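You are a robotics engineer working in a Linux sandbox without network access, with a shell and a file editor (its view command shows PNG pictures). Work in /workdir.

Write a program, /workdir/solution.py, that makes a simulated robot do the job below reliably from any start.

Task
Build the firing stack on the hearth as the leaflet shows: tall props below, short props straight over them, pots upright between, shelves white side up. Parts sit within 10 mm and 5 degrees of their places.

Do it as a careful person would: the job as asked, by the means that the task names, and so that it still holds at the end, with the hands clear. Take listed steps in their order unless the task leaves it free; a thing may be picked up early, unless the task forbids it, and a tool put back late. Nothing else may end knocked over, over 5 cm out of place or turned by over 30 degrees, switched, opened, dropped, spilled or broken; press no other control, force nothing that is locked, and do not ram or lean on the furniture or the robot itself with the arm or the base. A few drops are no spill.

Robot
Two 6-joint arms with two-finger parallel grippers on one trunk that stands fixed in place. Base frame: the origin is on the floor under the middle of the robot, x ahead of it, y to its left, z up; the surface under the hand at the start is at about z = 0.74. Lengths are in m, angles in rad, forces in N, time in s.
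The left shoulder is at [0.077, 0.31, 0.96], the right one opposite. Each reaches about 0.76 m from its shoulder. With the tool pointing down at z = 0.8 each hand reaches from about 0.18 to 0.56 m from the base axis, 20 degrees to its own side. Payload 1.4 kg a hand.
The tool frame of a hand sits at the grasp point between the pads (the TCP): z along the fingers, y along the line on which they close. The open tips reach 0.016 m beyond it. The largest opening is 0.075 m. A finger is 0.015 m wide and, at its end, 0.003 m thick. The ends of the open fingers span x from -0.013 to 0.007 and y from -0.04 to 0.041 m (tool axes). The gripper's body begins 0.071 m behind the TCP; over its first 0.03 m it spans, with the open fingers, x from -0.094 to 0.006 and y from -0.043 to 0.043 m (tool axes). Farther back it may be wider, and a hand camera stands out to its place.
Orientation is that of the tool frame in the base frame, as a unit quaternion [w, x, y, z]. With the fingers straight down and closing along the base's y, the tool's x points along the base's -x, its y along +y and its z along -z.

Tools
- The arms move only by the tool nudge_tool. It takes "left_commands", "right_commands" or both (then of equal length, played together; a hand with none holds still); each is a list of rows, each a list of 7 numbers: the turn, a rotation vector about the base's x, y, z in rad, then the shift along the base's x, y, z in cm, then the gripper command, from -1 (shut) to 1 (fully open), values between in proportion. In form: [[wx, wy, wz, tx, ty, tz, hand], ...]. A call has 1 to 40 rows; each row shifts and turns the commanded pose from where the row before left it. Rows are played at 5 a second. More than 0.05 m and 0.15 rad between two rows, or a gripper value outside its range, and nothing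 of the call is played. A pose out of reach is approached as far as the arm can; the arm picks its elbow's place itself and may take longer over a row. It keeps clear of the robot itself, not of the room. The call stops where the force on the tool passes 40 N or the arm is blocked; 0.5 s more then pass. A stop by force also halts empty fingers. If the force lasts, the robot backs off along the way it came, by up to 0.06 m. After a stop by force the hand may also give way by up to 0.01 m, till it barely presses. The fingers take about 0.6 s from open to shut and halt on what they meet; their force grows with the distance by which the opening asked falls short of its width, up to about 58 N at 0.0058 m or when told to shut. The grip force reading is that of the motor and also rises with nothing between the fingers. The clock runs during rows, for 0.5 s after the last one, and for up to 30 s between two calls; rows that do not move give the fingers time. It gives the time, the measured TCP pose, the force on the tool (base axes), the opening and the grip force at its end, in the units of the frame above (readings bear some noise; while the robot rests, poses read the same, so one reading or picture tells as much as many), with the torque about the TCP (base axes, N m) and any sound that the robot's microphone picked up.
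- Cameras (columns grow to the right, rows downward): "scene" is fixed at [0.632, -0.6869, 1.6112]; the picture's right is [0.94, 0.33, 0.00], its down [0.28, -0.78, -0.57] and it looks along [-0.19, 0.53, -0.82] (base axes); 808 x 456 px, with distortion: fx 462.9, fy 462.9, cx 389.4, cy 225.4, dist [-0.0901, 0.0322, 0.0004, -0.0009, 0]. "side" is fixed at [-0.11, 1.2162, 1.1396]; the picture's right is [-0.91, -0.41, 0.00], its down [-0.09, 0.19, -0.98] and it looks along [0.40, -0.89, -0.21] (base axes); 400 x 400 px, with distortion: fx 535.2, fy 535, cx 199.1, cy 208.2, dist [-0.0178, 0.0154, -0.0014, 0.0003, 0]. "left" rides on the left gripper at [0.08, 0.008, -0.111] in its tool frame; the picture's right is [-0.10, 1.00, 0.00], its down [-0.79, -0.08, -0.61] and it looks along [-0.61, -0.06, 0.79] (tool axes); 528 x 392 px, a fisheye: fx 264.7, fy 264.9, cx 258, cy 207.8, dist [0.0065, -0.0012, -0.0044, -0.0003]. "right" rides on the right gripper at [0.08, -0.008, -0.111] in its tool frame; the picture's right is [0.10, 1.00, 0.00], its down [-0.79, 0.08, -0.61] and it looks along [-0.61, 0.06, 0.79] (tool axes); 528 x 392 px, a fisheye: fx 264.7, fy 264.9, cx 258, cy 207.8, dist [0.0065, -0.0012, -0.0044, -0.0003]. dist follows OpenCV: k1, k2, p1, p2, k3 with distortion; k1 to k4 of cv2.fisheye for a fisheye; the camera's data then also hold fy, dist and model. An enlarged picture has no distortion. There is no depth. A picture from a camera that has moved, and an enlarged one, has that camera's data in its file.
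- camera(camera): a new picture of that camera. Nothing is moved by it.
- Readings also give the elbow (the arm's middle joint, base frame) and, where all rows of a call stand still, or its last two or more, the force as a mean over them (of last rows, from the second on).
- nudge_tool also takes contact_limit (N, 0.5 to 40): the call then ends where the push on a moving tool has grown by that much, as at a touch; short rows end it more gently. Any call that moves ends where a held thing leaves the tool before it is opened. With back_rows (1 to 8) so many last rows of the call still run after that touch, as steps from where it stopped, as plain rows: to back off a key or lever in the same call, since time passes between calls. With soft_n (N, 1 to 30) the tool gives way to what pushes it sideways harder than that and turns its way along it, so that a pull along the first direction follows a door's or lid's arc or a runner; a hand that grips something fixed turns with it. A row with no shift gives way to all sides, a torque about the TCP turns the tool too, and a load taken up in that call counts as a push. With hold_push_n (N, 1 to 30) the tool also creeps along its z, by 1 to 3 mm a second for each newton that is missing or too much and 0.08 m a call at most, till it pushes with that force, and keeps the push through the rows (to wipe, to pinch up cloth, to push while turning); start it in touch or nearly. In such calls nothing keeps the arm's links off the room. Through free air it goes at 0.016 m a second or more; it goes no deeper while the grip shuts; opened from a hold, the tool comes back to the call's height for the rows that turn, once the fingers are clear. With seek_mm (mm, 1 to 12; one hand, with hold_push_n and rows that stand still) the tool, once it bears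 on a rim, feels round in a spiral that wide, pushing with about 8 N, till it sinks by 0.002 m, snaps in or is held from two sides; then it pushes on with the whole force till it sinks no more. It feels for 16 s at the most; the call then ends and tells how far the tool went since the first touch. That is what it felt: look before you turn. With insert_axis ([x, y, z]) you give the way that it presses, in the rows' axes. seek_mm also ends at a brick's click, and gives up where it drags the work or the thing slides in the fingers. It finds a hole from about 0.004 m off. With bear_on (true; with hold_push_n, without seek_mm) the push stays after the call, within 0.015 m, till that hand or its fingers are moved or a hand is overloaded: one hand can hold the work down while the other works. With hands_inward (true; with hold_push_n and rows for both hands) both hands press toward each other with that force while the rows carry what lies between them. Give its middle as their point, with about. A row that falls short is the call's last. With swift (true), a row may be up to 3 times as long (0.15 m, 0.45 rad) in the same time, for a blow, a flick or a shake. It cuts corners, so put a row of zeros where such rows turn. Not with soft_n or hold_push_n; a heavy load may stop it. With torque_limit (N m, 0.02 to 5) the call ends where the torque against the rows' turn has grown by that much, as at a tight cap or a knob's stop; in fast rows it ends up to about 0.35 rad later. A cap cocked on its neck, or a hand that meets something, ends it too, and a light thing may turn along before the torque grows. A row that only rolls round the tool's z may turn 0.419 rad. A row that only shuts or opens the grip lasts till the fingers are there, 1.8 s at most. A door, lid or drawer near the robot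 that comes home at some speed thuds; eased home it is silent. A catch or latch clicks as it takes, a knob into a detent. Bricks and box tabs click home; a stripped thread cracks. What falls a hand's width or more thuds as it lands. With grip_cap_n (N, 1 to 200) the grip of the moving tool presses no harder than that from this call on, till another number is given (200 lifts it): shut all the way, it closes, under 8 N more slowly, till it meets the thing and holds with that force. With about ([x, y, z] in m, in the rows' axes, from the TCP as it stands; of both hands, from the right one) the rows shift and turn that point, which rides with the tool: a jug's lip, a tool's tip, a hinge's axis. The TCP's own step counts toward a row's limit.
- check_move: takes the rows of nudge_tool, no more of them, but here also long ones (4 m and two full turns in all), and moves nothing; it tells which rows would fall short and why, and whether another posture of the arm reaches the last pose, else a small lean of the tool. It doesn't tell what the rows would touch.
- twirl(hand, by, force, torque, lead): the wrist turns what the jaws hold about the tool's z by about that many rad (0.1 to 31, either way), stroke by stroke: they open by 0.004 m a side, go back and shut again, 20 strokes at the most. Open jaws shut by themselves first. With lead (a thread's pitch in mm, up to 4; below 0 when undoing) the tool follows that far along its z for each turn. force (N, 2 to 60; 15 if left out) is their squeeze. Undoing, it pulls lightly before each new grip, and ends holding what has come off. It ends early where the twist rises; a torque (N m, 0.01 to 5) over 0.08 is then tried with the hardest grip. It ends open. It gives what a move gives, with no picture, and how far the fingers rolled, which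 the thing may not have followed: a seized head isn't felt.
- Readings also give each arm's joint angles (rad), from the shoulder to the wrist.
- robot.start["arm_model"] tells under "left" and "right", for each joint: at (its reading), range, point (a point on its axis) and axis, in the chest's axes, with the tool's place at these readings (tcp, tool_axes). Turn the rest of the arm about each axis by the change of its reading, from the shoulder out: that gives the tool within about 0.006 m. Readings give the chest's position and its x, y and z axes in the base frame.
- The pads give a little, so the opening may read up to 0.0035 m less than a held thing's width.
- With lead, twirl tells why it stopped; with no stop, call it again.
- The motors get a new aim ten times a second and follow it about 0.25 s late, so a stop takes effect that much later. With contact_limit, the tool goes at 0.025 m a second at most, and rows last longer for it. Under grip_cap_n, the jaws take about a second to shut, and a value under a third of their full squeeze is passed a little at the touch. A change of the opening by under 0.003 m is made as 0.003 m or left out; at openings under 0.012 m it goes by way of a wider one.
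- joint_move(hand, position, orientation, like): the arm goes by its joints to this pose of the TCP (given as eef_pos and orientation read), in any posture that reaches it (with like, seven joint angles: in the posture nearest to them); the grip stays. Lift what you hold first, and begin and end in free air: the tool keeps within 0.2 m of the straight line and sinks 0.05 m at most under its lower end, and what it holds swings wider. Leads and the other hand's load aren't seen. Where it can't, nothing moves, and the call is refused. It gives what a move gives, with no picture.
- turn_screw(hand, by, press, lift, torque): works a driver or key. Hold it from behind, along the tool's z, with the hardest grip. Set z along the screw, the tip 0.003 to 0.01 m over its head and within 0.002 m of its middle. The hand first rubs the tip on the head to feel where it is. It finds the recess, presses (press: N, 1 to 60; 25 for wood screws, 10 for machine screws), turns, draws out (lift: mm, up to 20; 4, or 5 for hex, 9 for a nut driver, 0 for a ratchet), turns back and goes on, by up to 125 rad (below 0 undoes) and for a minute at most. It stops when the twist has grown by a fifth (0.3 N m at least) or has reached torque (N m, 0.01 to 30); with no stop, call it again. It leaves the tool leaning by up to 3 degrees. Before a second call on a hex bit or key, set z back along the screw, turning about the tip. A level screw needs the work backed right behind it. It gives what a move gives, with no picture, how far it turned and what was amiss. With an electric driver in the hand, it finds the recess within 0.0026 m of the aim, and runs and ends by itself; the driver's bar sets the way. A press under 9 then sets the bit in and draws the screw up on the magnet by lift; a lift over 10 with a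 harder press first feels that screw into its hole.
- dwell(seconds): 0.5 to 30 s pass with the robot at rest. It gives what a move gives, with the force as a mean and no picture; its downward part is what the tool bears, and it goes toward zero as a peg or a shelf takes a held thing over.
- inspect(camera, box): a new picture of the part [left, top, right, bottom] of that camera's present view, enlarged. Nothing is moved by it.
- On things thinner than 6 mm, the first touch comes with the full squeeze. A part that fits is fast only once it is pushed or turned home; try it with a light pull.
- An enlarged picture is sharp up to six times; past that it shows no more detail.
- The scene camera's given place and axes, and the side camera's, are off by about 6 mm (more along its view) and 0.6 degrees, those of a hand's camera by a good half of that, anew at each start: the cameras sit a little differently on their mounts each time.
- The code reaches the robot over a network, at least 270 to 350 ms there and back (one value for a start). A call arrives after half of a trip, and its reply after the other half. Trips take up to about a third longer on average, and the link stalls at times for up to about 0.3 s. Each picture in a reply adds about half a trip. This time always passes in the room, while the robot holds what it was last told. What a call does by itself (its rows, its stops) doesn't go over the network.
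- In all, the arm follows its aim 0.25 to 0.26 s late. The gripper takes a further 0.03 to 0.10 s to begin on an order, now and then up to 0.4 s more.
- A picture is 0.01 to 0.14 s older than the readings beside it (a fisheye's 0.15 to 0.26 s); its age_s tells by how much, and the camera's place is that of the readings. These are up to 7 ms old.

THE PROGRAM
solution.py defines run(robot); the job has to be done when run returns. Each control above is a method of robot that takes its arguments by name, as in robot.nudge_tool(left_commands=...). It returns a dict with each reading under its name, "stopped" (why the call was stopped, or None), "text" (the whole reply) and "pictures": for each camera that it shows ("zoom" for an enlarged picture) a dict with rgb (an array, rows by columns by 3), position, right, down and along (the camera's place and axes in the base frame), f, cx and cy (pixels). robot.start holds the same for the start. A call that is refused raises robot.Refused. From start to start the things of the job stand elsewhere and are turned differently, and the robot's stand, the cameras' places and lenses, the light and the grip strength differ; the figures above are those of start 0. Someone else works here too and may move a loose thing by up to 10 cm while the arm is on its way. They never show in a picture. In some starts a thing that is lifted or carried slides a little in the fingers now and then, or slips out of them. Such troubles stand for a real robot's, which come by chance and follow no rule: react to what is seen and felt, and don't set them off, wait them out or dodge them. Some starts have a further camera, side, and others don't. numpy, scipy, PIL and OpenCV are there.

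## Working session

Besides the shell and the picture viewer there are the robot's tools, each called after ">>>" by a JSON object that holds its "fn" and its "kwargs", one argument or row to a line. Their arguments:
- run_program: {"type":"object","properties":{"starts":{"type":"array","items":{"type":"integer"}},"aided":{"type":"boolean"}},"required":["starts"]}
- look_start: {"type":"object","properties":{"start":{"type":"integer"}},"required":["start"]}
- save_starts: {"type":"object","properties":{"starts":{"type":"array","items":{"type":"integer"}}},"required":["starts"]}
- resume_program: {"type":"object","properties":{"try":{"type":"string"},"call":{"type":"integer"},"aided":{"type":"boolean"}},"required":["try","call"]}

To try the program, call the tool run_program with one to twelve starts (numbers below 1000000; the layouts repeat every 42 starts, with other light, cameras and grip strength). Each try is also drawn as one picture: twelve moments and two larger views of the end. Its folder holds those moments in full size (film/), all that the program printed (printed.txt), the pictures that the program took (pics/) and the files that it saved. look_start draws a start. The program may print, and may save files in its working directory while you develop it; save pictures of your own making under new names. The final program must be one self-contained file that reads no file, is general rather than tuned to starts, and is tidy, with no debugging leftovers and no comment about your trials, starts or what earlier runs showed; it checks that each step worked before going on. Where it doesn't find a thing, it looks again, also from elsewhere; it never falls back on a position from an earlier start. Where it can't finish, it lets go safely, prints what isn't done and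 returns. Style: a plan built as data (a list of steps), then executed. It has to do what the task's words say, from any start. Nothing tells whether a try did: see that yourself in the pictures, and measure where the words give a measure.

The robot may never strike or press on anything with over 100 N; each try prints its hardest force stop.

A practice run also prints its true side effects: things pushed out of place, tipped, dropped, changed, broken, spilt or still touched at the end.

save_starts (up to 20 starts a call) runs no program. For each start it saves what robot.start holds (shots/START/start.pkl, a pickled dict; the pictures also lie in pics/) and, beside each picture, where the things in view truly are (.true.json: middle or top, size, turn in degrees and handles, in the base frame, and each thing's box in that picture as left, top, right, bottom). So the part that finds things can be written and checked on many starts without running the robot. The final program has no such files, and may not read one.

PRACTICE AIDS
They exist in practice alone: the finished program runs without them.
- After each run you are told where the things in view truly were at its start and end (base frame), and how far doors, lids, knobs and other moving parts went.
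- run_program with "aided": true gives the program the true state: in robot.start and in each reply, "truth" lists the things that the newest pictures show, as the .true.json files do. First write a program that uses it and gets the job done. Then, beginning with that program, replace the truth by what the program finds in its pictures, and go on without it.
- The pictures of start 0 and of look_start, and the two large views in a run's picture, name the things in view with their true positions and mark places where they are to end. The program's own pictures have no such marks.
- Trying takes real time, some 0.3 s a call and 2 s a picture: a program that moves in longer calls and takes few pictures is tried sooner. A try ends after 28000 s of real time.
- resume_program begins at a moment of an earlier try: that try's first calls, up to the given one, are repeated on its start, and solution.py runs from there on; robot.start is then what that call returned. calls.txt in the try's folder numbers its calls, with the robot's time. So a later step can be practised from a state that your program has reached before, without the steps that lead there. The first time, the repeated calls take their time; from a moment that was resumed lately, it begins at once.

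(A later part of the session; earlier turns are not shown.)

>>> {"fn": "run_program", "kwargs": {
  "starts": [0],
  "aided": true
}}

```text
start 0: the program ran to its end; ended at 144 s after 62 calls; force stops 0; side effects: none; picture: runs/011_start0/film.png
truly, at the start (base frame, m): tall kiln prop middle [0.329, 0.054, 0.777], turned -98.0 degrees; raw blue beaker middle [0.303, -0.019, 0.77], turned 114.0 degrees; tall kiln prop middle [0.283, 0.244, 0.777], turned -96.0 degrees; raw blue beaker middle [0.315, -0.306, 0.77], turned -15.0 degrees; tall kiln prop middle [0.327, 0.358, 0.777], turned -52.0 degrees; raw blue beaker middle [0.475, -0.376, 0.77], turned 133.0 degrees; kiln shelf middle [0.474, 0.194, 0.759], turned -120.0 degrees; short kiln prop middle [0.315, 0.133, 0.762], turned -112.0 degrees; raw pink bowl middle [0.411, 0.364, 0.756], turned 73.0 degrees; short kiln prop middle [0.354, -0.112, 0.762], turned -90.0 degrees; raw pink bowl middle [0.438, 0.469, 0.756], turned -86.0 degrees; short kiln prop middle [0.285, -0.185, 0.762], turned 16.0 degrees; raw pink bowl middle [0.568, -0.367, 0.756], turned 18.0 degrees; kiln shelf middle [0.485, -0.192, 0.759], turned -103.0 degrees; raw green vase middle [0.421, -0.507, 0.771], turned -38.0 degrees; cone pack middle [0.592, 0.385, 0.765], turned 125.0 degrees
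truly, at the end (base frame, m): tall kiln prop middle [0.323, 0.024, 0.776], turned -92.0 degrees; raw blue beaker middle [0.302, -0.021, 0.771], turned 114.0 degrees; tall kiln prop middle [0.495, 0.0, 0.817], turned -136.0 degrees; raw blue beaker middle [0.315, -0.306, 0.77], turned -15.0 degrees; tall kiln prop middle [0.327, 0.358, 0.777], turned -52.0 degrees; raw blue beaker middle [0.475, -0.376, 0.77], turned 133.0 degrees; kiln shelf middle [0.474, 0.194, 0.759], turned -120.0 degrees; short kiln prop middle [0.315, 0.133, 0.762], turned -112.0 degrees; raw pink bowl middle [0.411, 0.364, 0.756], turned 73.0 degrees; short kiln prop middle [0.354, -0.112, 0.762], turned -90.0 degrees; raw pink bowl middle [0.438, 0.469, 0.756], turned -86.0 degrees; short kiln prop middle [0.285, -0.185, 0.762], turned 16.0 degrees; raw pink bowl middle [0.568, -0.367, 0.756], turned 18.0 degrees; kiln shelf middle [0.485, -0.192, 0.759], turned -103.0 degrees; raw green vase middle [0.421, -0.507, 0.771], turned -38.0 degrees; cone pack middle [0.592, 0.385, 0.765], turned 125.0 degrees
                                                                                                                                                                                                                                                                                                                                                                                                                                                                                                                                                                                                                                                                                                                                                                                                                                                                                                                                                                                                                                                                                                                                                                                                                                                                                                                                                   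                                                                                                                                                                                                                                                                                                                                                                                                                                                                                                                                                                                                                                                                                                                                                                                                                                                                                                                                                                                                                                                                                                                                                                                                           
END calls 62 pics 18 placed 1 cpu 26
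```

```bash
cd /workdir; ls; ls runs; wc -l src/*; cat dev/build.sh; cat runs/011_start0/printed.txt | cut -c1-220 | head -150
```

```text
__pycache__
dev
pics
runs
shots
solution.py
src
start0
003_start0
004_start0
005_start0
006_start0
007_start0
008_start0
008_start10
008_start9
009_start0
010_start0
011_start0
   88 src/a_head.py
   81 src/b2_parts.py
   95 src/b_shapes.py
  223 src/c_see.py
   74 src/d_arm.py
  137 src/e_motion.py
  185 src/f_map.py
  225 src/g_plan.py
  154 src/h_job.py
  114 src/i_skills.py
 1376 total
#!/bin/bash
# usage: build.sh [extra files...]  -> solution.py
cd /workdir
cat $(python3 -c "
import glob,os
print(' '.join(sorted(glob.glob('src/*.py'),key=lambda f:os.path.basename(f).replace('_',' '))))") "$@" > solution.py
python3 -m py_compile solution.py && wc -l solution.py
   #1 t4 r n15 cmd [ -48.5 -352.1  -12.9] did [ -49.3 -351.8  -13.6] at [ 236.6 -523.3 1007.1] F [ 0.1 -0.4  0.8] w75.2 g0.1 
   #2 t8 l n18 cmd [ 118.  -414.3   19.8] did [ 116.1 -412.9   17.7] at [384.9  37.8 989.1] F [-0.7  0.8 -0.7] w75.2 g0.0 
   look0 l [497 421] corr [-0.1 -0.1 -0.   0.  -0.   0. ] 
   #4 t16 l n7 cmd [ -6.5  11.3 -53. ] did [ -6.   10.5 -55.5] at [359.2  39.9 941.6] F [1.5 0.7 0.2] w75.2 g0.1 
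   look1 l [548 458] corr [-1.1 -2.2 -0.8 -0.1 -0.4 -0.1] 
   found [('tall prop', [312.0, 51.0], 'err[0.2 0.4 0.5] tilt 0.0/0'), ('shelf', [456.0, 190.0], 'err[-0.3 -0.3 -0. ] tilt 0.0/0'), ('short prop', [337.0, -116.0], 'err[ 0.1 -0.1  0.5] tilt 0.0/0'), ('beaker', [286.0, -2
   #6 t25 l n9 cmd [110.9  51.7   2.6] did [114.2  50.2   5.6] at [472.3  87.6 944.7] F [ 2.7 -1.9  1. ] w75.2 g0.1 
   look2 l [706 618] corr [-3.   1.4 -0.5  0.   0.2 -0.3] 
   found [('cone pack', [572.0, 384.0], 'err[-2.2  2.3  0. ] tilt 0.0/0 yaw 126/125.0')]
   #8 t33 l n10 cmd [-195.8  125.    -3.1] did [-191.2  128.1   -3.3] at [278.3 217.1 940.9] F [ 0.2  0.8 -0.3] w75.2 g0.1 
   look3 l [706 592] corr [-1.3 -1.4  1.3  0.1 -0.2  0.2] 
   found [('tall prop', [309.0, 354.0], 'err[-0.8 -0.4  0.5] tilt 0.0/0'), ('tall prop', [265.0, 240.0], 'err[-0.3 -0.6  0.5] tilt 0.0/0'), ('short prop', [298.0, 129.0], 'err[ 0.  -0.7  0.5] tilt 0.0/0'), ('bowl', [393.
   #10 t37 l n10 cmd [215.   96.8   0.8] did [214.8  97.9  -0.7] at [492.2 314.2 941.3] F [-2.7  0.5 -0.1] w75.2 g0.1 
   look4 l [296 211] corr [-1.   0.9  1.4 -0.2 -0.1  0.1] 
   #12 t41 l n8 cmd [-162.1   90.8   -1. ] did [-158.8   96.9   -0.6] at [332.8 411.7 941.8] F [0.  0.7 0.5] w75.2 g0.0 
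   look5 l [423 349] corr [ 0.1  0.6  0.1 -0.1  0.4  0.2] 
   #14 t45 l n8 cmd [-113.6  110.9   70.1] did [-120.3  113.8   67. ] at [ 212.4  526.1 1008.5] F [ 0.4 -0.3 -0.2] w75.2 g0.1 
   #15 t50 r n21 cmd [123.4 476.4 -61.9] did [121.8 474.3 -63.9] at [358.5 -49.  943.2] F [-0.6 -0.7 -0.5] w75.2 g0.0 
   look6 r [1195 1059] corr [-11.3  -8.   -9.6  -1.6   2.9  -0.4] 
   #17 t55 r n11 cmd [129.3 -34.5  13.4] did [128.2 -22.9  11. ] at [471.5 -85.4 952.9] F [-4.5 -1.8 -1.5] w75.2 g0.0 
   look7 r [579 490] corr [-0.3 -5.2  3.   0.2 -0.3  0.2] 
   found [('beaker', [458.0, -381.0], 'err[ 0.2 -1.7 -0. ] tilt 0.0/0'), ('bowl', [551.0, -371.0], 'err[ 0.4 -0.6  0. ] tilt 0.0/0')]
   #19 t59 r n12 cmd [-193.9 -146.5   -7.7] did [-193.9 -146.8   -6.2] at [ 277.5 -237.3  949.6] F [-0.2  1.5 -0.6] w75.2 g0.0 
   look8 r [925 799] corr [-0.5  1.6  0.4  0.4  0.   0. ] 
   #21 t63 r n11 cmd [212.1 -93.7   3. ] did [211.2 -86.6   2.8] at [ 488.  -322.4  952.8] F [-1.3 -0.6 -0.6] w75.2 g0.1 
   look9 r [340 293] corr [ 2.2 -1.4  1.3  0.2 -0.3  0.1] 
   #23 t67 r n9 cmd [-166.9  -97.2   -4.8] did [-162.9  -89.7   -6.8] at [ 326.9 -412.8  947.5] F [ 1.2 -1.  -0.6] w75.2 g0.1 
   look10 r [367 279] corr [ 0.5 -0.7 -0.9  0.2  0.   0.1] 
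SURVEY lacking ['vase'] hearth [422.6  -3.8 740. ] -0.0 leaflet [(array([202.3,  82.1,  -0. ]), -3)] mounts [[-0.5  0.3 -2. ]
 [-0.5  0.1 -1.9]
 [-0.3  0.1 -2. ]
 [-0.4 -0.  -2.1]
 [-0.4 -0.  -2. ]] [[-4.5  1.9  9.6]
 [-4.6  1.8  9.6]
 [-4.7  1.8  9.7]
 [-4.8  2.   9.8]
 [-4.7  1.8  9.3]]
TAKE tall prop right pitch 30 at [265.2 239.7 740. ] cpu 25
   #25 t78 r n30 cmd [-68.5 674.4 -68.2] did [-62.3 645.  -82.4] at [264.8 231.8 864.7] F [ 0.3  0.1 -0.7] w38.0 g0.0 
   look11 r [513 398] corr [ 2.7 -2.1  0.7 -0.3 -0.  -0.2] 
   confirm tall prop [104 101] rel [-158.   243.5   -0. ] err[-1.  -0.5  0.5] tilt 0.0/0
   #27 t80 r n2 cmd [-3.2  4.6 -7.9] did [-3.   3.  -8.9] at [264.5 232.8 856.2] F [-2.2 -4.6 -1.1] w38.0 g0.0 
   #28 t81 r n2 cmd [-0.6  1.9 -0.8] did [-1.9  2.6 -1.7] at [262.6 235.4 854.5] F [-0.2 -1.8  0.1] w38.0 g0.1 
   #29 t85 r n6 cmd [  0.6   1.4 -61.6] did [  1.2   2.9 -58.1] at [263.9 238.3 796.4] F [0.  1.  0.4] w38.0 g0.0 
   look12 r [309 228] corr [-2.1  0.6 -0.4  0.1 -0.2  0.3] LOW ('tall prop', (26, 10))
   confirm tall prop [118  91] rel [-158.   243.4   -0. ] err[-1.  -0.6  0.5] tilt 0.0/0
   #31 t86 r n2 cmd [ 1.4 -3.  -5.2] did [ 0.6 -3.  -5.1] at [262.7 236.  791. ] F [ 0.   0.8 -0.2] w38.0 g0.0 
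   #32 t88 r n2 cmd [ 0.9 -0.7 -0.9] did [-1.2  0.4 -1.5] at [261.5 236.3 789.4] F [-2.1 -5.1  0.8] w38.0 g0.0 
   #33 t89 r n2 cmd [ 1.9 -1.   0.3] did [ 1.5 -3.1 -4.6] at [263.1 233.3 784.9] F [-0.2  1.5 -0.1] w38.0 g0.0 
   #34 t90 r n2 cmd [0.6 1.4 4.2] did [1.  1.  3.8] at [264.1 234.3 788.7] F [-0.4 -0.7 -0.6] w38.0 g0.2 
   #35 t91 r n2 cmd [-0.3  0.6  1.1] did [-0.5  0.3 -0.8] at [263.6 234.6 787.9] F [ 0.2  2.  -0.5] w38.0 g0.1 
   #36 t93 r n2 cmd [0.1 0.3 1.6] did [ 0.4 -0.6 -0.1] at [264.  234.  787.7] F [-0.8  0.4 -0.2] w38.0 g0.0 
   #37 t95 r n4 cmd [0. 0. 0.] did [-0.1  0.9  4.5] at [263.9 234.9 792.3] F [ 0.1 -0.2  0.7] w24.0 g21.2 
PUT [476.6  -3.8 780. ]
   #38 t101 r n26 cmd [ 217.9 -252.9   87.5] did [ 208.  -243.1   90.5] at [471.9  -8.2 882.8] F [ 0.3  1.  -0.4] w24.0 g21.3 
   look13 r [713 611] corr [ 0.3  1.6 -0.   0.  -0.1  0.1] 
   load [104  54] slid [-3.5 -2.9 -1.1 -2.5  2.7  0.1] err[-0.   0.4  2.2] tilt 4.4/1
   #40 t103 r n2 cmd [ 1.2  0.4 -7.1] did [ 1.3 -0.4 -8.6] at [473.3  -7.2 874.3] F [ 0.8  1.5 -0.1] w24.0 g21.4 
   #41 t104 r n2 cmd [ 0.1  0.5 -1. ] did [-0.1  0.4 -1. ] at [473.2  -6.7 873.3] F [ 1.8  1.1 -0.6] w24.0 g21.4 
   #42 t107 r n4 cmd [  0.1   0.8 -34.5] did [  0.1  -0.2 -27.3] at [473.3  -6.9 846. ] F [-0.3 -0.2 -0.3] w24.0 g21.5 
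   look14 r [786 699] corr [ 0.6  0.1  0.5  0.   0.1 -0.1] LOW ('tall prop', (97, 44))
   load [97 44] slid [ 0.7  0.6 -0.6 -0.  -0.1  0. ] err[1.2 1.5 1.8] tilt 1.0/4
   #44 t108 r n2 cmd [-0.8 -0.2 -8.3] did [-1.6  1.2 -8.2] at [472.3  -5.6 838.2] F [-0.4 -0.4 -0.5] w24.0 g21.3 
   #45 t110 r n2 cmd [ 0.5 -1.3 -1.6] did [-0.1 -1.6 -2.5] at [472.1  -7.2 835.7] F [-0.5 -0.6 -0.8] w24.0 g21.7 
   #46 t111 r n4 cmd [ 0.7  0.1 -7.3] did [ 1.4 -0.3 -4.9] at [473.6  -7.5 830.8] F [-1.6 -0.5  1. ] w24.0 g21.5 
   #47 t113 r n2 cmd [-0.   0.  -2.5] did [-0.3 -0.2 -0.3] at [473.3  -7.7 830.5] F [-1.1 -1.   2. ] w24.0 g22.2 
   #48 t114 r n2 cmd [-0.   0.  -2.5] did [0.4 0.3 0.2] at [473.7  -7.4 830.7] F [-1.2 -1.3  4.9] w24.0 g21.3 
   #49 t115 r n2 cmd [-0.   0.  -2.5] did [0. 0. 0.] at [473.7  -7.4 830.7] F [-1.4 -0.6  4.8] w24.0 g20.7 
   #50 t116 r n2 cmd [0. 0. 0.] did [2.8 1.9 0.1] at [476.4  -5.6 830.8] F [-0.4  0.1  0.9] w35.2 g0.0 
   #51 t119 r n6 cmd [ 0.3 -1.  59.9] did [-2.3 -0.4 44.3] at [474.1  -5.9 875.1] F [-0.1 -0.8 -0.5] w35.2 g0.0 
   look15 r [788 650] corr [ 1.  -0.9  0.3  0.  -0.1 -0.1] 
   confirm tall prop [102  64] rel [54.7 -0.  40. ] err[-0.3 -0.   0.5] tilt 0.0/0
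DONE tall prop off [ 0.7 -0.  -0.   0.   0.   0. ]
TAKE tall prop left pitch 10 at [311.2  50.5 740. ] cpu 26
   #53 t126 r n28 cmd [-254.4 -532.2  121.5] did [-242.1 -511.8  137.8] at [ 232.9 -518.5 1013.1] F [ 0.5 -1.   0.3] w35.2 g0.1 
   #54 t131 l n21 cmd [  94.2 -460.1 -153.9] did [  98.1 -472.9 -150.4] at [310.5  53.2 858.1] F [0.1 0.5 1.2] w38.0 g0.1 
   look16 l [1127  941] corr [ 1.3  0.8  1.  -0.1 -0.1  0. ] 
   confirm tall prop [97 82] rel [-111.3   54.2   -0. ] err[-0.3  0.2  0.5] tilt 0.0/0
   #56 t133 l n2 cmd [-2.9 -1.3 -7.8] did [-3.2 -0.3 -9.1] at [308.5  53.6 849.9] F [ 0.3 -0.4  0.8] w38.0 g0.1 
   #57 t136 l n5 cmd [ -0.9  -1.4 -43.3] did [  1.5  -2.1 -41.9] at [310.1  51.5 808.1] F [ 0.7 -0.2  0.9] w38.0 g0.0 
   look17 l [1006  804] corr [-0.4 -0.3  0.5 -0.   0.1 -0. ] 
   confirm tall prop [117  92] rel [-111.4   54.4   -0. ] err[-0.4  0.4  0.5] tilt 0.0/0
   #59 t137 l n2 cmd [-1.4  1.  -3.8] did [-2.3 -0.5 -3.9] at [307.5  50.7 804.5] F [-0.6  2.  -0.6] w38.0 g0.0 
   #60 t139 l n2 cmd [ 0.4  1.4 -0.7] did [-0.4  1.8 -0.8] at [307.1  52.5 803.7] F [ 0.5 -0.5  0.2] w38.0 g0.1 
   #61 t141 l n4 cmd [0. 0. 0.] did [ 0.5  1.1 -1. ] at [307.6  53.6 802.7] F [-0.8  0.4  0.4] w24.4 g22.0 
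PUT [395.6  43.  780. ]
   #62 t144 l n12 cmd [ 85.1  -9.  100.9] did [-3.2  0.8 94.6] at [304.4  54.4 897.3] F [ 2.  -1.5  0.7] w0.0 g44.1 stopped in row 6 (left hand): the held thing left the tool; the commanded pose is now the measured one
the left arm was stopped: stopped in row 6 (left hand): the held thing left the tool; the commanded pose is now the measured one
                                                                                                                                                                                                                            
END calls 62 pics 18 placed 1 cpu 26
```

```bash
cd /workdir; cat src/a_head.py src/b_shapes.py src/b2_parts.py
```

```text
"""Build the kiln firing stack on the hearth, as the leaflet shows it.

The program keeps a map of the bench, fitted to the edges in its pictures.  Every picture of a hand
camera also tells where that hand truly is, which corrects the arm's model.  Grasps and paths are
searched against the map, and each part is steered onto its place by sight.
Lengths are in metres, angles in radians, and poses are 4 x 4 matrices in the base frame.
"""
import itertools
from dataclasses import dataclass

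import cv2
import numpy as np
from scipy.spatial import ConvexHull
from scipy.spatial.transform import Rotation

MM = 1e-3
DEG = np.pi / 180
TABLE = 0.74
UP = np.array([0.0, 0.0, 1.0])
HANDS = ("left", "right")


# ---------------------------------------------------------------------------------------- geometry

def norm(v):
    return np.linalg.norm(v, axis=-1)


def unit(v):
    return v / np.maximum(norm(v), 1e-12)[..., None]


def wrap(angle):
    return (angle + np.pi) % (2 * np.pi) - np.pi


def turn(vector):
    return Rotation.from_rotvec(vector).as_matrix()


def frame(position=(0, 0, 0), rotation=np.eye(3)):
    """One pose or a stack of poses."""
    position, rotation = np.asarray(position, float), np.asarray(rotation, float)
    pose = np.zeros(np.broadcast_shapes(position.shape[:-1], rotation.shape[:-2]) + (4, 4))
    pose[..., :3, :3], pose[..., :3, 3], pose[..., 3, 3] = rotation, position, 1
    return pose


def upright(position, yaw=0.0):
    return frame(position, turn(np.multiply.outer(yaw, UP)))


def inverse(pose):
    back = np.swapaxes(pose[..., :3, :3], -1, -2)
    return frame(-(back @ pose[..., :3, 3:])[..., 0], back)


def carry(pose, points):
    """Points (n x 3) given in a frame, or in each of a stack of frames, as base points."""
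    return np.asarray(points) @ np.swapaxes(pose[..., :3, :3], -1, -2) + pose[..., None, :3, 3]


def nudged(pose, step):
    """The pose shifted by step[:3] and turned about its own origin by step[3:], in base axes."""
    step = np.asarray(step, float)
    return frame(pose[..., :3, 3] + step[..., :3], turn(step[..., 3:]) @ pose[..., :3, :3])


def difference(pose, origin):
    """The step that takes origin to pose."""
    spin = Rotation.from_matrix(pose[..., :3, :3] @ np.swapaxes(origin[..., :3, :3], -1, -2))
    return np.concatenate([pose[..., :3, 3] - origin[..., :3, 3], spin.as_rotvec()], -1)


def shifted(pose, shift):
    return frame(pose[..., :3, 3] + shift, pose[..., :3, :3])


def yaw_of(pose):
    return np.arctan2(pose[..., 1, 0], pose[..., 0, 0])


def tilt_of(pose):
    return np.arccos(np.clip(pose[..., 2, 2], -1, 1))


def spread(*sigmas):
    return np.diag(np.square(sigmas))


# ------------------------------------------------------------------------------------------ shapes

COLOURS = {
    "table": (125, 125, 121), "hand": (42, 38, 35), "paper": (205, 198, 182),
    "prop": (185, 140, 82), "prop top": (230, 192, 145), "prop bore": (120, 80, 42),
    "beaker": (102, 124, 142), "beaker rim": (172, 198, 218), "beaker inside": (78, 98, 116),
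    "bowl": (142, 102, 90), "bowl rim": (218, 168, 153), "bowl inside": (168, 122, 110),
    "vase": (116, 136, 100), "vase rim": (145, 165, 125), "vase inside": (50, 60, 36),
    "shelf": (230, 223, 212), "shelf edge": (145, 104, 54),
    "hearth": (230, 211, 178), "hearth edge": (152, 136, 106), "band": (74, 69, 60),
    "ring": (185, 140, 82), "ring top": (220, 172, 115), "spot": (231, 225, 218),
    "pat": (118, 66, 38), "pat top": (172, 104, 68),
    "yellow cone": (160, 142, 66), "white cone": (172, 166, 154), "pink cone": (172, 128, 132),
}
COLOUR_INDEX = {name: i for i, name in enumerate(COLOURS)}
LOG_COLOURS = np.log(np.array(list(COLOURS.values()), float))


class Lathe:
    """A solid of revolution.  The profile lists (radius, height, colour up to the next point) in mm."""

    def __init__(self, profile, at=(0, 0, 0)):
        self.at = np.array(at, float)
        self.r, self.z = np.array([p[:2] for p in profile], float).T * MM
        self.colours = np.array([COLOUR_INDEX[p[2]] for p in profile[:-1]])

    def hit(self, origin, rays):
        """Distance and colour of the first surface along each ray."""
        o = origin - self.at
        r0, z0, rise, run = self.r[:-1], self.z[:-1], np.diff(self.z), np.diff(self.r)
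        dx, dy, dz = rays.T[:, :, None]
        flat = rise == 0
        slope = run / np.where(flat, 1, rise)
        a, b = r0 + slope * (o[2] - z0), slope * dz
        qa, qb, qc = dx * dx + dy * dy - b * b, o[0] * dx + o[1] * dy - a * b, o[:2] @ o[:2] - a * a
        with np.errstate(invalid="ignore", divide="ignore"):
            root = np.sqrt(qb * qb - qa * qc)
            t = np.where(flat, (z0 - o[2]) / dz, np.stack([-qb - root, -qb + root]) / qa)
            part = np.where(flat, (np.hypot(o[0] + t * dx, o[1] + t * dy) - r0) / run, (o[2] + t * dz - z0) / rise)
            t = np.where((t > 0) & (part >= 0) & (part <= 1), t, np.inf).min(0)
        return t.min(1), self.colours[t.argmin(1)]

    def edges(self, eye, spacing):
        """Points and tangents of the circles and of the outline as seen from the eye."""
        eye = eye - self.at
        points, tangents = [], []
        for r, z in zip(self.r, self.z):
            if r > 0:
                a = np.linspace(0, 2 * np.pi, int(np.clip(2 * np.pi * r / spacing, 12, 160)), endpoint=False)
                points.append(np.c_[r * np.cos(a), r * np.sin(a), 0 * a + z])
                tangents.append(np.c_[-np.sin(a), np.cos(a), 0 * a])
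        for r, z, run, rise in zip(self.r, self.z, np.diff(self.r), np.diff(self.z)):
            cosine = (r + run / rise * (eye[2] - z)) / (norm(eye[:2]) + 1e-9) if rise > 0 else 1
            if abs(cosine) < 1:
                count = int(np.clip(rise / spacing, 1, 30))
                part = (np.arange(count) + 0.5) / count
                for a in np.arctan2(eye[1], eye[0]) + np.array([-1, 1]) * np.arccos(cosine):
                    line = np.array([run * np.cos(a), run * np.sin(a), rise])
                    points.append([r * np.cos(a), r * np.sin(a), z] + np.outer(part, line))
                    tangents.append(np.tile(unit(line), (count, 1)))
        return np.vstack(points) + self.at, np.vstack(tangents)


class Block:
    """A convex solid, given by its corners in mm."""

    def __init__(self, corners, colour, top=None):
        self.corners = np.array(corners, float) * MM
        hull = ConvexHull(self.corners)
        self.normals, self.offsets = hull.equations[:, :3], hull.equations[:, 3]
        self.colours = np.where(self.normals[:, 2] > 0.9, COLOUR_INDEX[top or colour], COLOUR_INDEX[colour])
        self.lines = [self.corners[np.delete(hull.simplices[i], k)]
                      for i, others in enumerate(hull.neighbors) for k, j in enumerate(others)
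                      if i < j and self.normals[i] @ self.normals[j] < 0.9999]

    def hit(self, origin, rays):
        rate = rays @ self.normals.T
        t = -(self.normals @ origin + self.offsets) / np.where(rate == 0, 1e-12, rate)
        entries = np.where(rate < 0, t, -np.inf)
        enter, leave = entries.max(1), np.where(rate >= 0, t, np.inf).min(1)
        return np.where((enter < leave) & (enter > 0), enter, np.inf), self.colours[entries.argmax(1)]

    def edges(self, eye, spacing):
        points, tangents = [], []
        for a, b in self.lines:
            count = int(np.clip(norm(b - a) / spacing, 1, 30))
            points.append(a + np.outer((np.arange(count) + 0.5) / count, b - a))
            tangents.append(np.tile(unit(b - a), (count, 1)))
        return np.vstack(points), np.vstack(tangents)


def polar(radius, angle, height=0.0):
    return np.array([radius * np.cos(angle), radius * np.sin(angle), height])


@dataclass
class Shape:
    parts: list
    radius: float
    height: float

    @property
    def bound(self):
        return np.hypot(self.radius, self.height / 2) + MM


def pot(name, outside, wall):
    """A turned pot from the (radius, height) points of its outside."""
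    (foot, _), (lip, height) = outside[0], outside[-1]
    profile = [(0, 0, name)] + [(r, z, name) for r, z in outside[:-1]] + [(lip, height, name + " rim")]
    profile += [(r - wall, max(z, wall), name + " inside") for r, z in outside[::-1]] + [(0, wall)]
    return Shape([Lathe(profile)], max(r for r, _ in outside) * MM, height * MM)


def tube(radius, bore, height, side, top, inside):
    profile = [(bore, 0, side), (radius, 0, side), (radius, height, top), (bore, height, inside), (bore, 0)]
    return Shape([Lathe(profile)], radius * MM, height * MM)


def box(xs, ys, zs):
    return list(itertools.product(xs, ys, zs))


# Sections of a finger in the tool frame (mm): z, least x, thickness, set-back of the inner face.
FINGER = np.array([(16.6, -3.4, 2.5, 0), (10, -10.4, 3.8, 0), (-8, -25.6, 6.7, 0.3), (-24, -40, 13, 1.4),
                   (-42, -56, 20.6, 1.8), (-58, -94, 24, 1.8)])
FINGER_EDGE = 7.0
FULL_OPENING = 75.2 * MM


def hand_shape(opening, whole=True):
    """The two fingers and, if whole, a rough body behind them."""
    inner = opening / 2 / MM
    blocks = [Block([(x, side * (inner + y), z) for z, least, thick, back in pair for x, y in
                     ((least, back), (least, back + thick / 2), (FINGER_EDGE, back), (FINGER_EDGE, thick))], "hand")
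              for side in (-1, 1) for pair in zip(FINGER, FINGER[1:])]
    return Shape(blocks + [Block(box((-96, 8), (-62, 62), (-92, -56)), "hand")] * whole, 0.16, 0.0)


HEARTH_HEIGHT = 40 * MM
CIRCLE = 54 * MM                        # rings, white spots and all that stands over them lie on this circle


def hearth_shape():
    """The x axis points to the ring at the back."""
    slab = Lathe([(108, 0, "hearth edge"), (108, 6, "band"), (108, 26, "hearth edge"), (108, 37, "hearth"),
                  (106, 40, "hearth"), (0, 40)])
    ring = [(19, 0, "ring"), (18, 5, "ring top"), (15, 5, "ring"), (13.3, 0)]
    rings = [Lathe(ring, polar(CIRCLE, a * DEG, HEARTH_HEIGHT)) for a in (0, 120, 240)]
    spots = [Lathe([(22, 0.2, "spot"), (0, 0.2)], polar(CIRCLE, a * DEG, HEARTH_HEIGHT)) for a in (60, 180, 300)]
    return Shape([slab] + rings + spots, 108 * MM, 45 * MM)


def cone_pack_shape():
    """The x axis runs along the clay pat, from the yellow cone to the pink one."""
    pat = Block([(x * (22 - a), y * (10 - b), z) for x in (-1, 1) for y in (-1, 1)
                 for a, b in ((0.3, 2), (2, 0.3)) for z in (0.5, 11.3)], "pat", "pat top")
    cones = [Block([polar(r, a * DEG, z) + (x, 0, 0) for r, z in ((5, 11), (0.8, 50)) for a in (0, 120, 240)], colour)
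             for x, colour in ((-13, "yellow cone"), (0, "white cone"), (13, "pink cone"))]
    return Shape([pat] + cones, 24 * MM, 50 * MM)


SHAPES = {
    "hearth": hearth_shape(),
    "tall prop": tube(12.45, 4.8, 75, "prop", "prop top", "prop bore"),
    "short prop": tube(12.45, 4.8, 45, "prop", "prop top", "prop bore"),
    "shelf": tube(81.7, 27, 10, "shelf edge", "shelf", "shelf edge"),
    "beaker": pot("beaker", [(16.7, 0), (20, 5.2), (22.5, 60)], 3.1),
    "bowl": pot("bowl", [(15, 0), (21.8, 12.2), (24, 32)], 2.8),
    "vase": pot("vase", [(16.3, 0), (23.2, 16.7), (22, 33.6), (12.3, 51.6), (13, 62)], 3.1),
    "cone pack": cone_pack_shape(),
    "leaflet": Shape([Block([(x, y, z) for y in (-220, 220) for x, z in ((0, 0), (154, 246), (157, 244), (3, 0))],
                            "paper")], 0.27, 0.246),
}
```

```bash
cd /workdir; cat src/c_see.py src/d_arm.py
```

```text
# ------------------------------------------------------------------------------------------ seeing

FIXED = np.zeros((6, 6))
LENS_FIELD = 1.03
SHADE_BLIND = np.eye(3) - 0.7 / 3       # counts a change of hue for more than a change of brightness


class Thing:
    """Something on the map: its kind, the pose of the middle of its foot, and that pose's covariance."""

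    def __init__(self, kind, pose, cov=FIXED, shape=None):
        self.kind, self.pose, self.cov = kind, pose, cov
        self.shape = shape or SHAPES[kind]

    @property
    def position(self):
        return self.pose[:3, 3]

    @property
    def middle(self):
        return carry(self.pose, [[0, 0, self.shape.height / 2]])[0]


class View:
    """A picture with its lens, the believed pose of its camera, and what rides along with that camera."""

    def __init__(self, picture):
        self.image = cv2.GaussianBlur(np.asarray(picture["rgb"], np.float32), (0, 0), 0.6)
        self.size = np.array(self.image.shape[1::-1])
        axes = np.column_stack([picture[key] for key in ("right", "down", "along")])
        self.given = frame(picture["position"], Rotation.from_matrix(axes).as_matrix())
        self.pose, self.cov, self.riders, self.blurs = self.given, FIXED, [], {}
        self.focal = np.array([picture["f"], picture.get("fy", picture["f"])], float)
        self.centre = np.array([picture["cx"], picture["cy"]], float)
        self.model, self.dist = picture.get("model"), picture.get("dist")

    def project(self, points, pose=None):
        """Pixels of base points; far outside the picture for points behind the camera."""
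        x, y, z = np.moveaxis(carry(inverse(self.pose if pose is None else pose), points), -1, 0)
        r, k = np.hypot(x, y) + 1e-12, self.dist
        angle = np.arctan2(r, z)
        if self.model == "fisheye":
            a2 = angle * angle
            scale = angle * (1 + a2 * (k[0] + a2 * (k[1] + a2 * (k[2] + a2 * k[3])))) / r
            u, v = x * scale, y * scale
        else:
            u, v = x / np.maximum(z, 1e-6), y / np.maximum(z, 1e-6)
            if k is not None:
                r2 = u * u + v * v
                scale = 1 + r2 * (k[0] + r2 * (k[1] + r2 * k[4]))
                u, v = (u * scale + 2 * k[2] * u * v + k[3] * (r2 + 2 * u * u),
                        v * scale + 2 * k[3] * u * v + k[2] * (r2 + 2 * v * v))
        return np.where((angle < LENS_FIELD)[..., None], np.stack([u, v], -1) * self.focal + self.centre, -1e3)

    def shows(self, pixels, margin=3):
        return np.all((pixels > margin) & (pixels < self.size - 1 - margin), -1)

    def softened(self, width):
        """The logarithm of the picture, blurred for comparing colours that many pixels to each side of an edge."""
        if width not in self.blurs:
            logs = np.log(cv2.GaussianBlur(self.image, (0, 0), 0.5 * width) + 8)
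            self.blurs[width] = logs @ SHADE_BLIND.astype(np.float32)
        return self.blurs[width]


def sample(image, pixels):
    """Bilinear values of an image at an array (n x m x 2) of pixels."""
    pixels = np.asarray(pixels, np.float32)
    return np.concatenate([cv2.remap(image, pixels[i:i + 30000], None, cv2.INTER_LINEAR,
                                     borderMode=cv2.BORDER_REPLICATE) for i in range(0, len(pixels), 30000)])


def cast(things, eye, rays):
    """Distance, colour and owner (index into things, or -1) of what each ray meets first."""
    depth = np.full(len(rays), np.inf)
    colour, owner = np.zeros(len(rays), int), np.full(len(rays), -1)
    for index, thing in enumerate(things):
        to = thing.middle - eye
        near = np.flatnonzero(to @ to - np.maximum(rays @ to, 0) ** 2 < thing.shape.bound ** 2)
        if len(near):
            origin, local = carry(inverse(thing.pose), [eye])[0], rays[near] @ thing.pose[:3, :3]
            for part in thing.shape.parts:
                t, c = part.hit(origin, local)
                first = t < depth[near]
                depth[near[first]], colour[near[first]], owner[near[first]] = t[first], c[first], index
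    return depth, colour, owner


class Outline:
    """The edges that the wanted things should show in a view, with the change of colour across each."""

    def __init__(self, view, things, wanted, spacing=4.0):
        scene = list(things) + [rider for rider in view.riders if rider not in things]
        eye = view.pose[:3, 3]
        points, tangents, owners = [np.zeros((0, 3))], [np.zeros((0, 3))], [np.zeros(0, int)]
        for thing in wanted:
            step = spacing * norm(thing.middle - eye) / view.focal[0]
            for part in thing.shape.parts:
                p, t = part.edges(carry(inverse(thing.pose), [eye])[0], step)
                points.append(carry(thing.pose, p))
                tangents.append(t @ thing.pose[:3, :3].T)
                owners.append(np.full(len(p), scene.index(thing)))
        points, tangents, owners = (np.concatenate(a) for a in (points, tangents, owners))
        keep = view.shows(view.project(points))
        points, tangents, owners = points[keep], tangents[keep], owners[keep]

        rays, distance = unit(points - eye), norm(points - eye)
        across = unit(np.cross(rays, tangents)) / view.focal[0]
        (d0, c0, o0), (d1, c1, o1) = (cast(scene, eye, unit(rays + s * across)) for s in (-0.03, 0.03))
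        keep = (c0 != c1) & (np.abs(np.minimum(d0, d1) - distance) < 4 * MM) & ((o0 == owners) | (o1 == owners))
        points, tangents, owners, rays, across, c0, c1 = (
            a[keep] for a in (points, tangents, owners, rays, across, c0, c1))
        wide0, wide1 = (cast(scene, eye, unit(rays + s * across))[1] for s in (-1.7, 1.7))
        contrast = (LOG_COLOURS[wide1] - LOG_COLOURS[wide0]) @ SHADE_BLIND

        pixels = view.project(points)
        along = unit(view.project(points + 1e-5 * tangents) - pixels)
        normals = np.c_[-along[:, 1], along[:, 0]]
        normals *= np.sign(np.sum(normals * (view.project(points + 0.1 * across) - pixels), 1))[:, None]
        keep = norm(contrast) > 0.09
        self.points, self.pixels, self.normals = points[keep], pixels[keep], normals[keep]
        self.contrast, self.clean = contrast[keep], ((wide0 == c0) & (wide1 == c1))[keep]
        self.owners = np.array([wanted.index(thing) if thing in wanted else -1 for thing in scene])[owners[keep]]

    def likeness(self, change):
        """How well changes of colour (n x m x 3) agree with the expected ones; about 1 for a good match."""
        size = norm(self.contrast)[:, None]
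        agreed = np.sum(change * unit(self.contrast)[:, None], -1)
        return (agreed - 0.5 * np.sqrt(np.maximum(np.sum(change ** 2, -1) - agreed ** 2, 0))) / size

    def search(self, view, reach):
        """Offset (pixels, along the normal) of the best edge within reach of each point; nan if none."""
        offsets = np.arange(-reach - 1.5, reach + 1.51, 0.5)
        strip = sample(view.image, self.pixels[:, None] + offsets[:, None] * self.normals[:, None])
        change = (strip[:, 4:] - strip[:, :-4]) / (strip.mean(1, keepdims=True) + 8) @ SHADE_BLIND
        score, offsets = self.likeness(change), offsets[2:-2]
        before, here, after = score[:, :-2], score[:, 1:-1], score[:, 2:]
        peaks = (here >= before) & (here > after) & (here > 0.15)
        merit = np.where(peaks, np.minimum(here, 0.7) * np.exp(-0.5 * (offsets[1:-1] / reach) ** 2), 0)
        rows, best = np.arange(len(score)), merit.argmax(1)
        a, b, c = before[rows, best], here[rows, best], after[rows, best]
        fine = 0.25 * (a - c) / np.minimum(a - 2 * b + c, -1e-9)
        return np.where(merit[rows, best] > 0, offsets[1:-1][best] + fine, np.nan)

    def match(self, view, pixels, width):
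        """Mean agreement of the picture with the outline laid at each of several sets (m x n x 2) of pixels."""
        width = max(1.5, round(2 * width) / 2)
        logs = view.softened(width)
        pixels, side = np.swapaxes(pixels, 0, 1), width * self.normals[:, None]
        score = np.clip(self.likeness(sample(logs, pixels + side) - sample(logs, pixels - side)), -0.3, 0.8)
        return np.mean(score * view.shows(pixels), 0)


def fit(views, things, wanted, reaches):
    """Move the cameras and the wanted things, within their covariances, till their edges lie on the pictures'.

    Returns for each view and thing the count of expected edge points and of those that were found, and
    the covariance of each camera and thing after the fit.
    """
    bodies = list(views) + list(wanted)
    priors = [body.pose for body in bodies]
    stiffness = [np.linalg.inv(body.cov + 1e-14 * np.eye(6)) for body in bodies]
    for reach in reaches:
        rows, misses, sigmas, tallies = [], [], [], []
        for v, view in enumerate(views):
            seen = [t for t in wanted if t in view.riders or not any(t in other.riders for other in views)]
            outline = Outline(view, things, seen)
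            if not len(outline.points):
                continue
            miss = outline.search(view, reach)
            slope = np.stack([np.sum((view.project(outline.points + 1e-5 * axis) - outline.pixels)
                                     * outline.normals, 1) / 1e-5 for axis in np.eye(3)], 1)
            row, sigma = np.zeros((len(miss), 6 * len(bodies))), np.where(outline.clean, 0.5, 1.2)
            for k, thing in enumerate(seen):
                own, at = outline.owners == k, 6 * bodies.index(thing)
                row[own, at:at + 6] = np.c_[slope[own], np.cross(outline.points[own] - thing.position, slope[own])]
                if thing not in view.riders:
                    lever = outline.points[own] - view.pose[:3, 3]
                    row[own, 6 * v:6 * v + 6] = -np.c_[slope[own], np.cross(lever, slope[own])]
                sigma[own] *= np.sqrt(1 + own.sum() / 40)
                tallies.append((view, thing, sum(map(len, misses)) + np.flatnonzero(own)))
            rows.append(row), misses.append(miss), sigmas.append(sigma)
        rows, misses = np.vstack(rows + [np.zeros((0, 6 * len(bodies)))]), np.concatenate(misses + [[]])
        sigmas, found = np.concatenate(sigmas + [[]]), np.isfinite(misses)
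        misses = np.where(found, misses, 0)
        normal, pull = np.zeros((6 * len(bodies),) * 2), np.zeros(6 * len(bodies))
        for i, body in enumerate(bodies):
            normal[6 * i:6 * i + 6, 6 * i:6 * i + 6] = stiffness[i]
            pull[6 * i:6 * i + 6] = stiffness[i] @ difference(priors[i], body.pose)
        step = np.zeros(len(pull))
        for scale in np.geomspace(reach, max(0.2 * reach, 0.6), 5):
            weight = found / (1 + ((misses - rows @ step) / scale) ** 2) ** 2 / sigmas ** 2
            information = normal + rows.T @ (weight[:, None] * rows)
            step = np.linalg.solve(information, pull + rows.T @ (weight * misses))
        for i, body in reversed(list(enumerate(bodies))):
            moved = nudged(body.pose, step[6 * i:6 * i + 6])
            if body in views:
                ride = moved @ inverse(body.pose)
                for rider in body.riders:
                    rider.pose = ride @ rider.pose
                    if rider in wanted:
                        priors[bodies.index(rider)] = ride @ priors[bodies.index(rider)]
            body.pose = moved
    good = found & (np.abs(misses - rows @ step) < 1.3)
    support = {(view, thing): (len(own), int(good[own].sum())) for view, thing, own in tallies}
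    cov = np.linalg.inv(information)
    return support, {body: cov[6 * i:6 * i + 6, 6 * i:6 * i + 6] for i, body in enumerate(bodies)}


def align(view, things, wanted, pivot, span, step):
    """Turn the camera about the pivot, by up to span about each axis, to where the outline matches best."""
    outline = Outline(view, things, wanted, spacing=7.0)
    if not len(outline.points):
        return
    ticks = np.arange(-round(span / step), round(span / step) + 1) * step
    spins = np.array([s for s in itertools.product(ticks, repeat=3) if norm(np.array(s)) < 1.15 * span])
    rides = frame(pivot, turn(spins)) @ frame(-pivot)
    score = outline.match(view, view.project(outline.points, rides @ view.pose), 0.55 * step * view.focal[0])
    ride = rides[score.argmax()]
    for body in [view] + view.riders:
        body.pose = ride @ body.pose


# -------------------------------------------------------------------------------------- kinematics
# Joints are kept in one form for both arms: heading, shoulder, elbow, wrist pitch, wrist yaw, roll.

UPPER_ARM, FOREARM, FOREARM_BEND, WRIST, SHOULDER_OFFSET = 0.264, 0.2523, 0.2402, 0.074, 0.02
TOOL_OFFSET = np.array([0.044, 0.0, 0.1663])
TOOL_DOWN = np.diag([-1.0, 1.0, -1.0])
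JOINT_LOW = np.array([-2.0, -1.536, 0.5, -1.536, -1.536, -2.059])
JOINT_HIGH = np.array([2.0, 2.059, 3.054, 1.536, 1.536, 2.059])


def side_of(hand):
    return 1 if hand == "left" else -1


def shoulder_of(hand):
    return np.array([0.06, 0.3 * side_of(hand), 0.96])


def joints_from(reading, hand):
    q, side = reading[hand + "_joint angles"], side_of(hand)
    return np.array([-side * q[0], q[1], q[3], q[4], side * (q[5] - np.pi / 2), side * q[6]])


def tool_axes(yaw, pitch, roll=0.0):
    """The tool pointing down, then leant forward by pitch and headed to yaw; the camera trails it."""
    angles = np.stack(np.broadcast_arrays(yaw, -np.asarray(pitch), roll), -1)
    return Rotation.from_euler("ZYX", angles.reshape(-1, 3)).as_matrix().reshape(angles.shape + (3,)) @ TOOL_DOWN


def forward(hand, joints):
    """The tool's pose, and the places of shoulder, elbow, wrist pitch joint and wrist centre."""
    heading, shoulder, elbow, pitch, yaw, roll = np.moveaxis(np.asarray(joints), -1, 0)
    out = np.stack([np.cos(heading), np.sin(heading), 0 * heading], -1)
    places = [shoulder_of(hand) + SHOULDER_OFFSET * out]
    for length, angle in ((UPPER_ARM, shoulder), (FOREARM, shoulder + elbow - FOREARM_BEND),
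                          (WRIST, shoulder + elbow + pitch)):
        places.append(places[-1] + length * (np.sin(angle)[..., None] * out + np.cos(angle)[..., None] * UP))
    axes = tool_axes(heading, np.pi - shoulder - elbow - pitch, yaw) @ upright(0 * out, -roll)[..., :3, :3]
    return frame(places[-1] + axes @ TOOL_OFFSET, axes), np.stack(places, -2)


def solve(hand, pose):
    """Joints for a tool pose.  Where it is out of reach they lie beyond their limits."""
    axes = pose[..., :3, :3]
    centre = pose[..., :3, 3] - axes @ TOOL_OFFSET - shoulder_of(hand)
    heading = np.arctan2(centre[..., 1], centre[..., 0])
    local = upright(0 * centre, -heading)[..., :3, :3] @ axes
    lean = np.arctan2(local[..., 0, 2], local[..., 2, 2]) % (2 * np.pi)
    yaw = np.arcsin(np.clip(local[..., 1, 2], -1, 1))
    roll = np.arctan2(-local[..., 1, 0], local[..., 1, 1])
    out = norm(centre[..., :2]) - SHOULDER_OFFSET - WRIST * np.sin(lean)
    up = centre[..., 2] - WRIST * np.cos(lean)
    cosine = (out ** 2 + up ** 2 - UPPER_ARM ** 2 - FOREARM ** 2) / (2 * UPPER_ARM * FOREARM)
    bend = np.arccos(np.clip(cosine, -1, 1))
    shoulder = np.arctan2(out, up) - np.arctan2(FOREARM * np.sin(bend), UPPER_ARM + FOREARM * np.cos(bend))
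    elbow = bend + FOREARM_BEND
    return np.stack([heading, shoulder, elbow, lean - shoulder - elbow, yaw, roll], -1)


def room(joints):
    """How far the joints are from their nearest limit; the elbow's counts less, as it fades near full stretch."""
    return np.minimum((joints - JOINT_LOW) * [1, 1, 0.5, 1, 1, 1], JOINT_HIGH - joints).min(-1)


def levers(joints):
    """The lever (m) by which the hand's weight pulls on each joint."""
    _, shoulder, elbow, pitch, yaw, _ = np.moveaxis(joints, -1, 0)
    lean, hand = shoulder + elbow + pitch, 0.07
    on_pitch = (WRIST + hand * np.cos(yaw)) * np.sin(lean)
    on_elbow = on_pitch + FOREARM * np.sin(shoulder + elbow - FOREARM_BEND)
    on_shoulder = on_elbow + UPPER_ARM * np.sin(shoulder)
    return np.stack([0 * yaw, on_shoulder, on_elbow, on_pitch, hand * np.cos(lean) * np.sin(yaw), 0 * yaw], -1)
```

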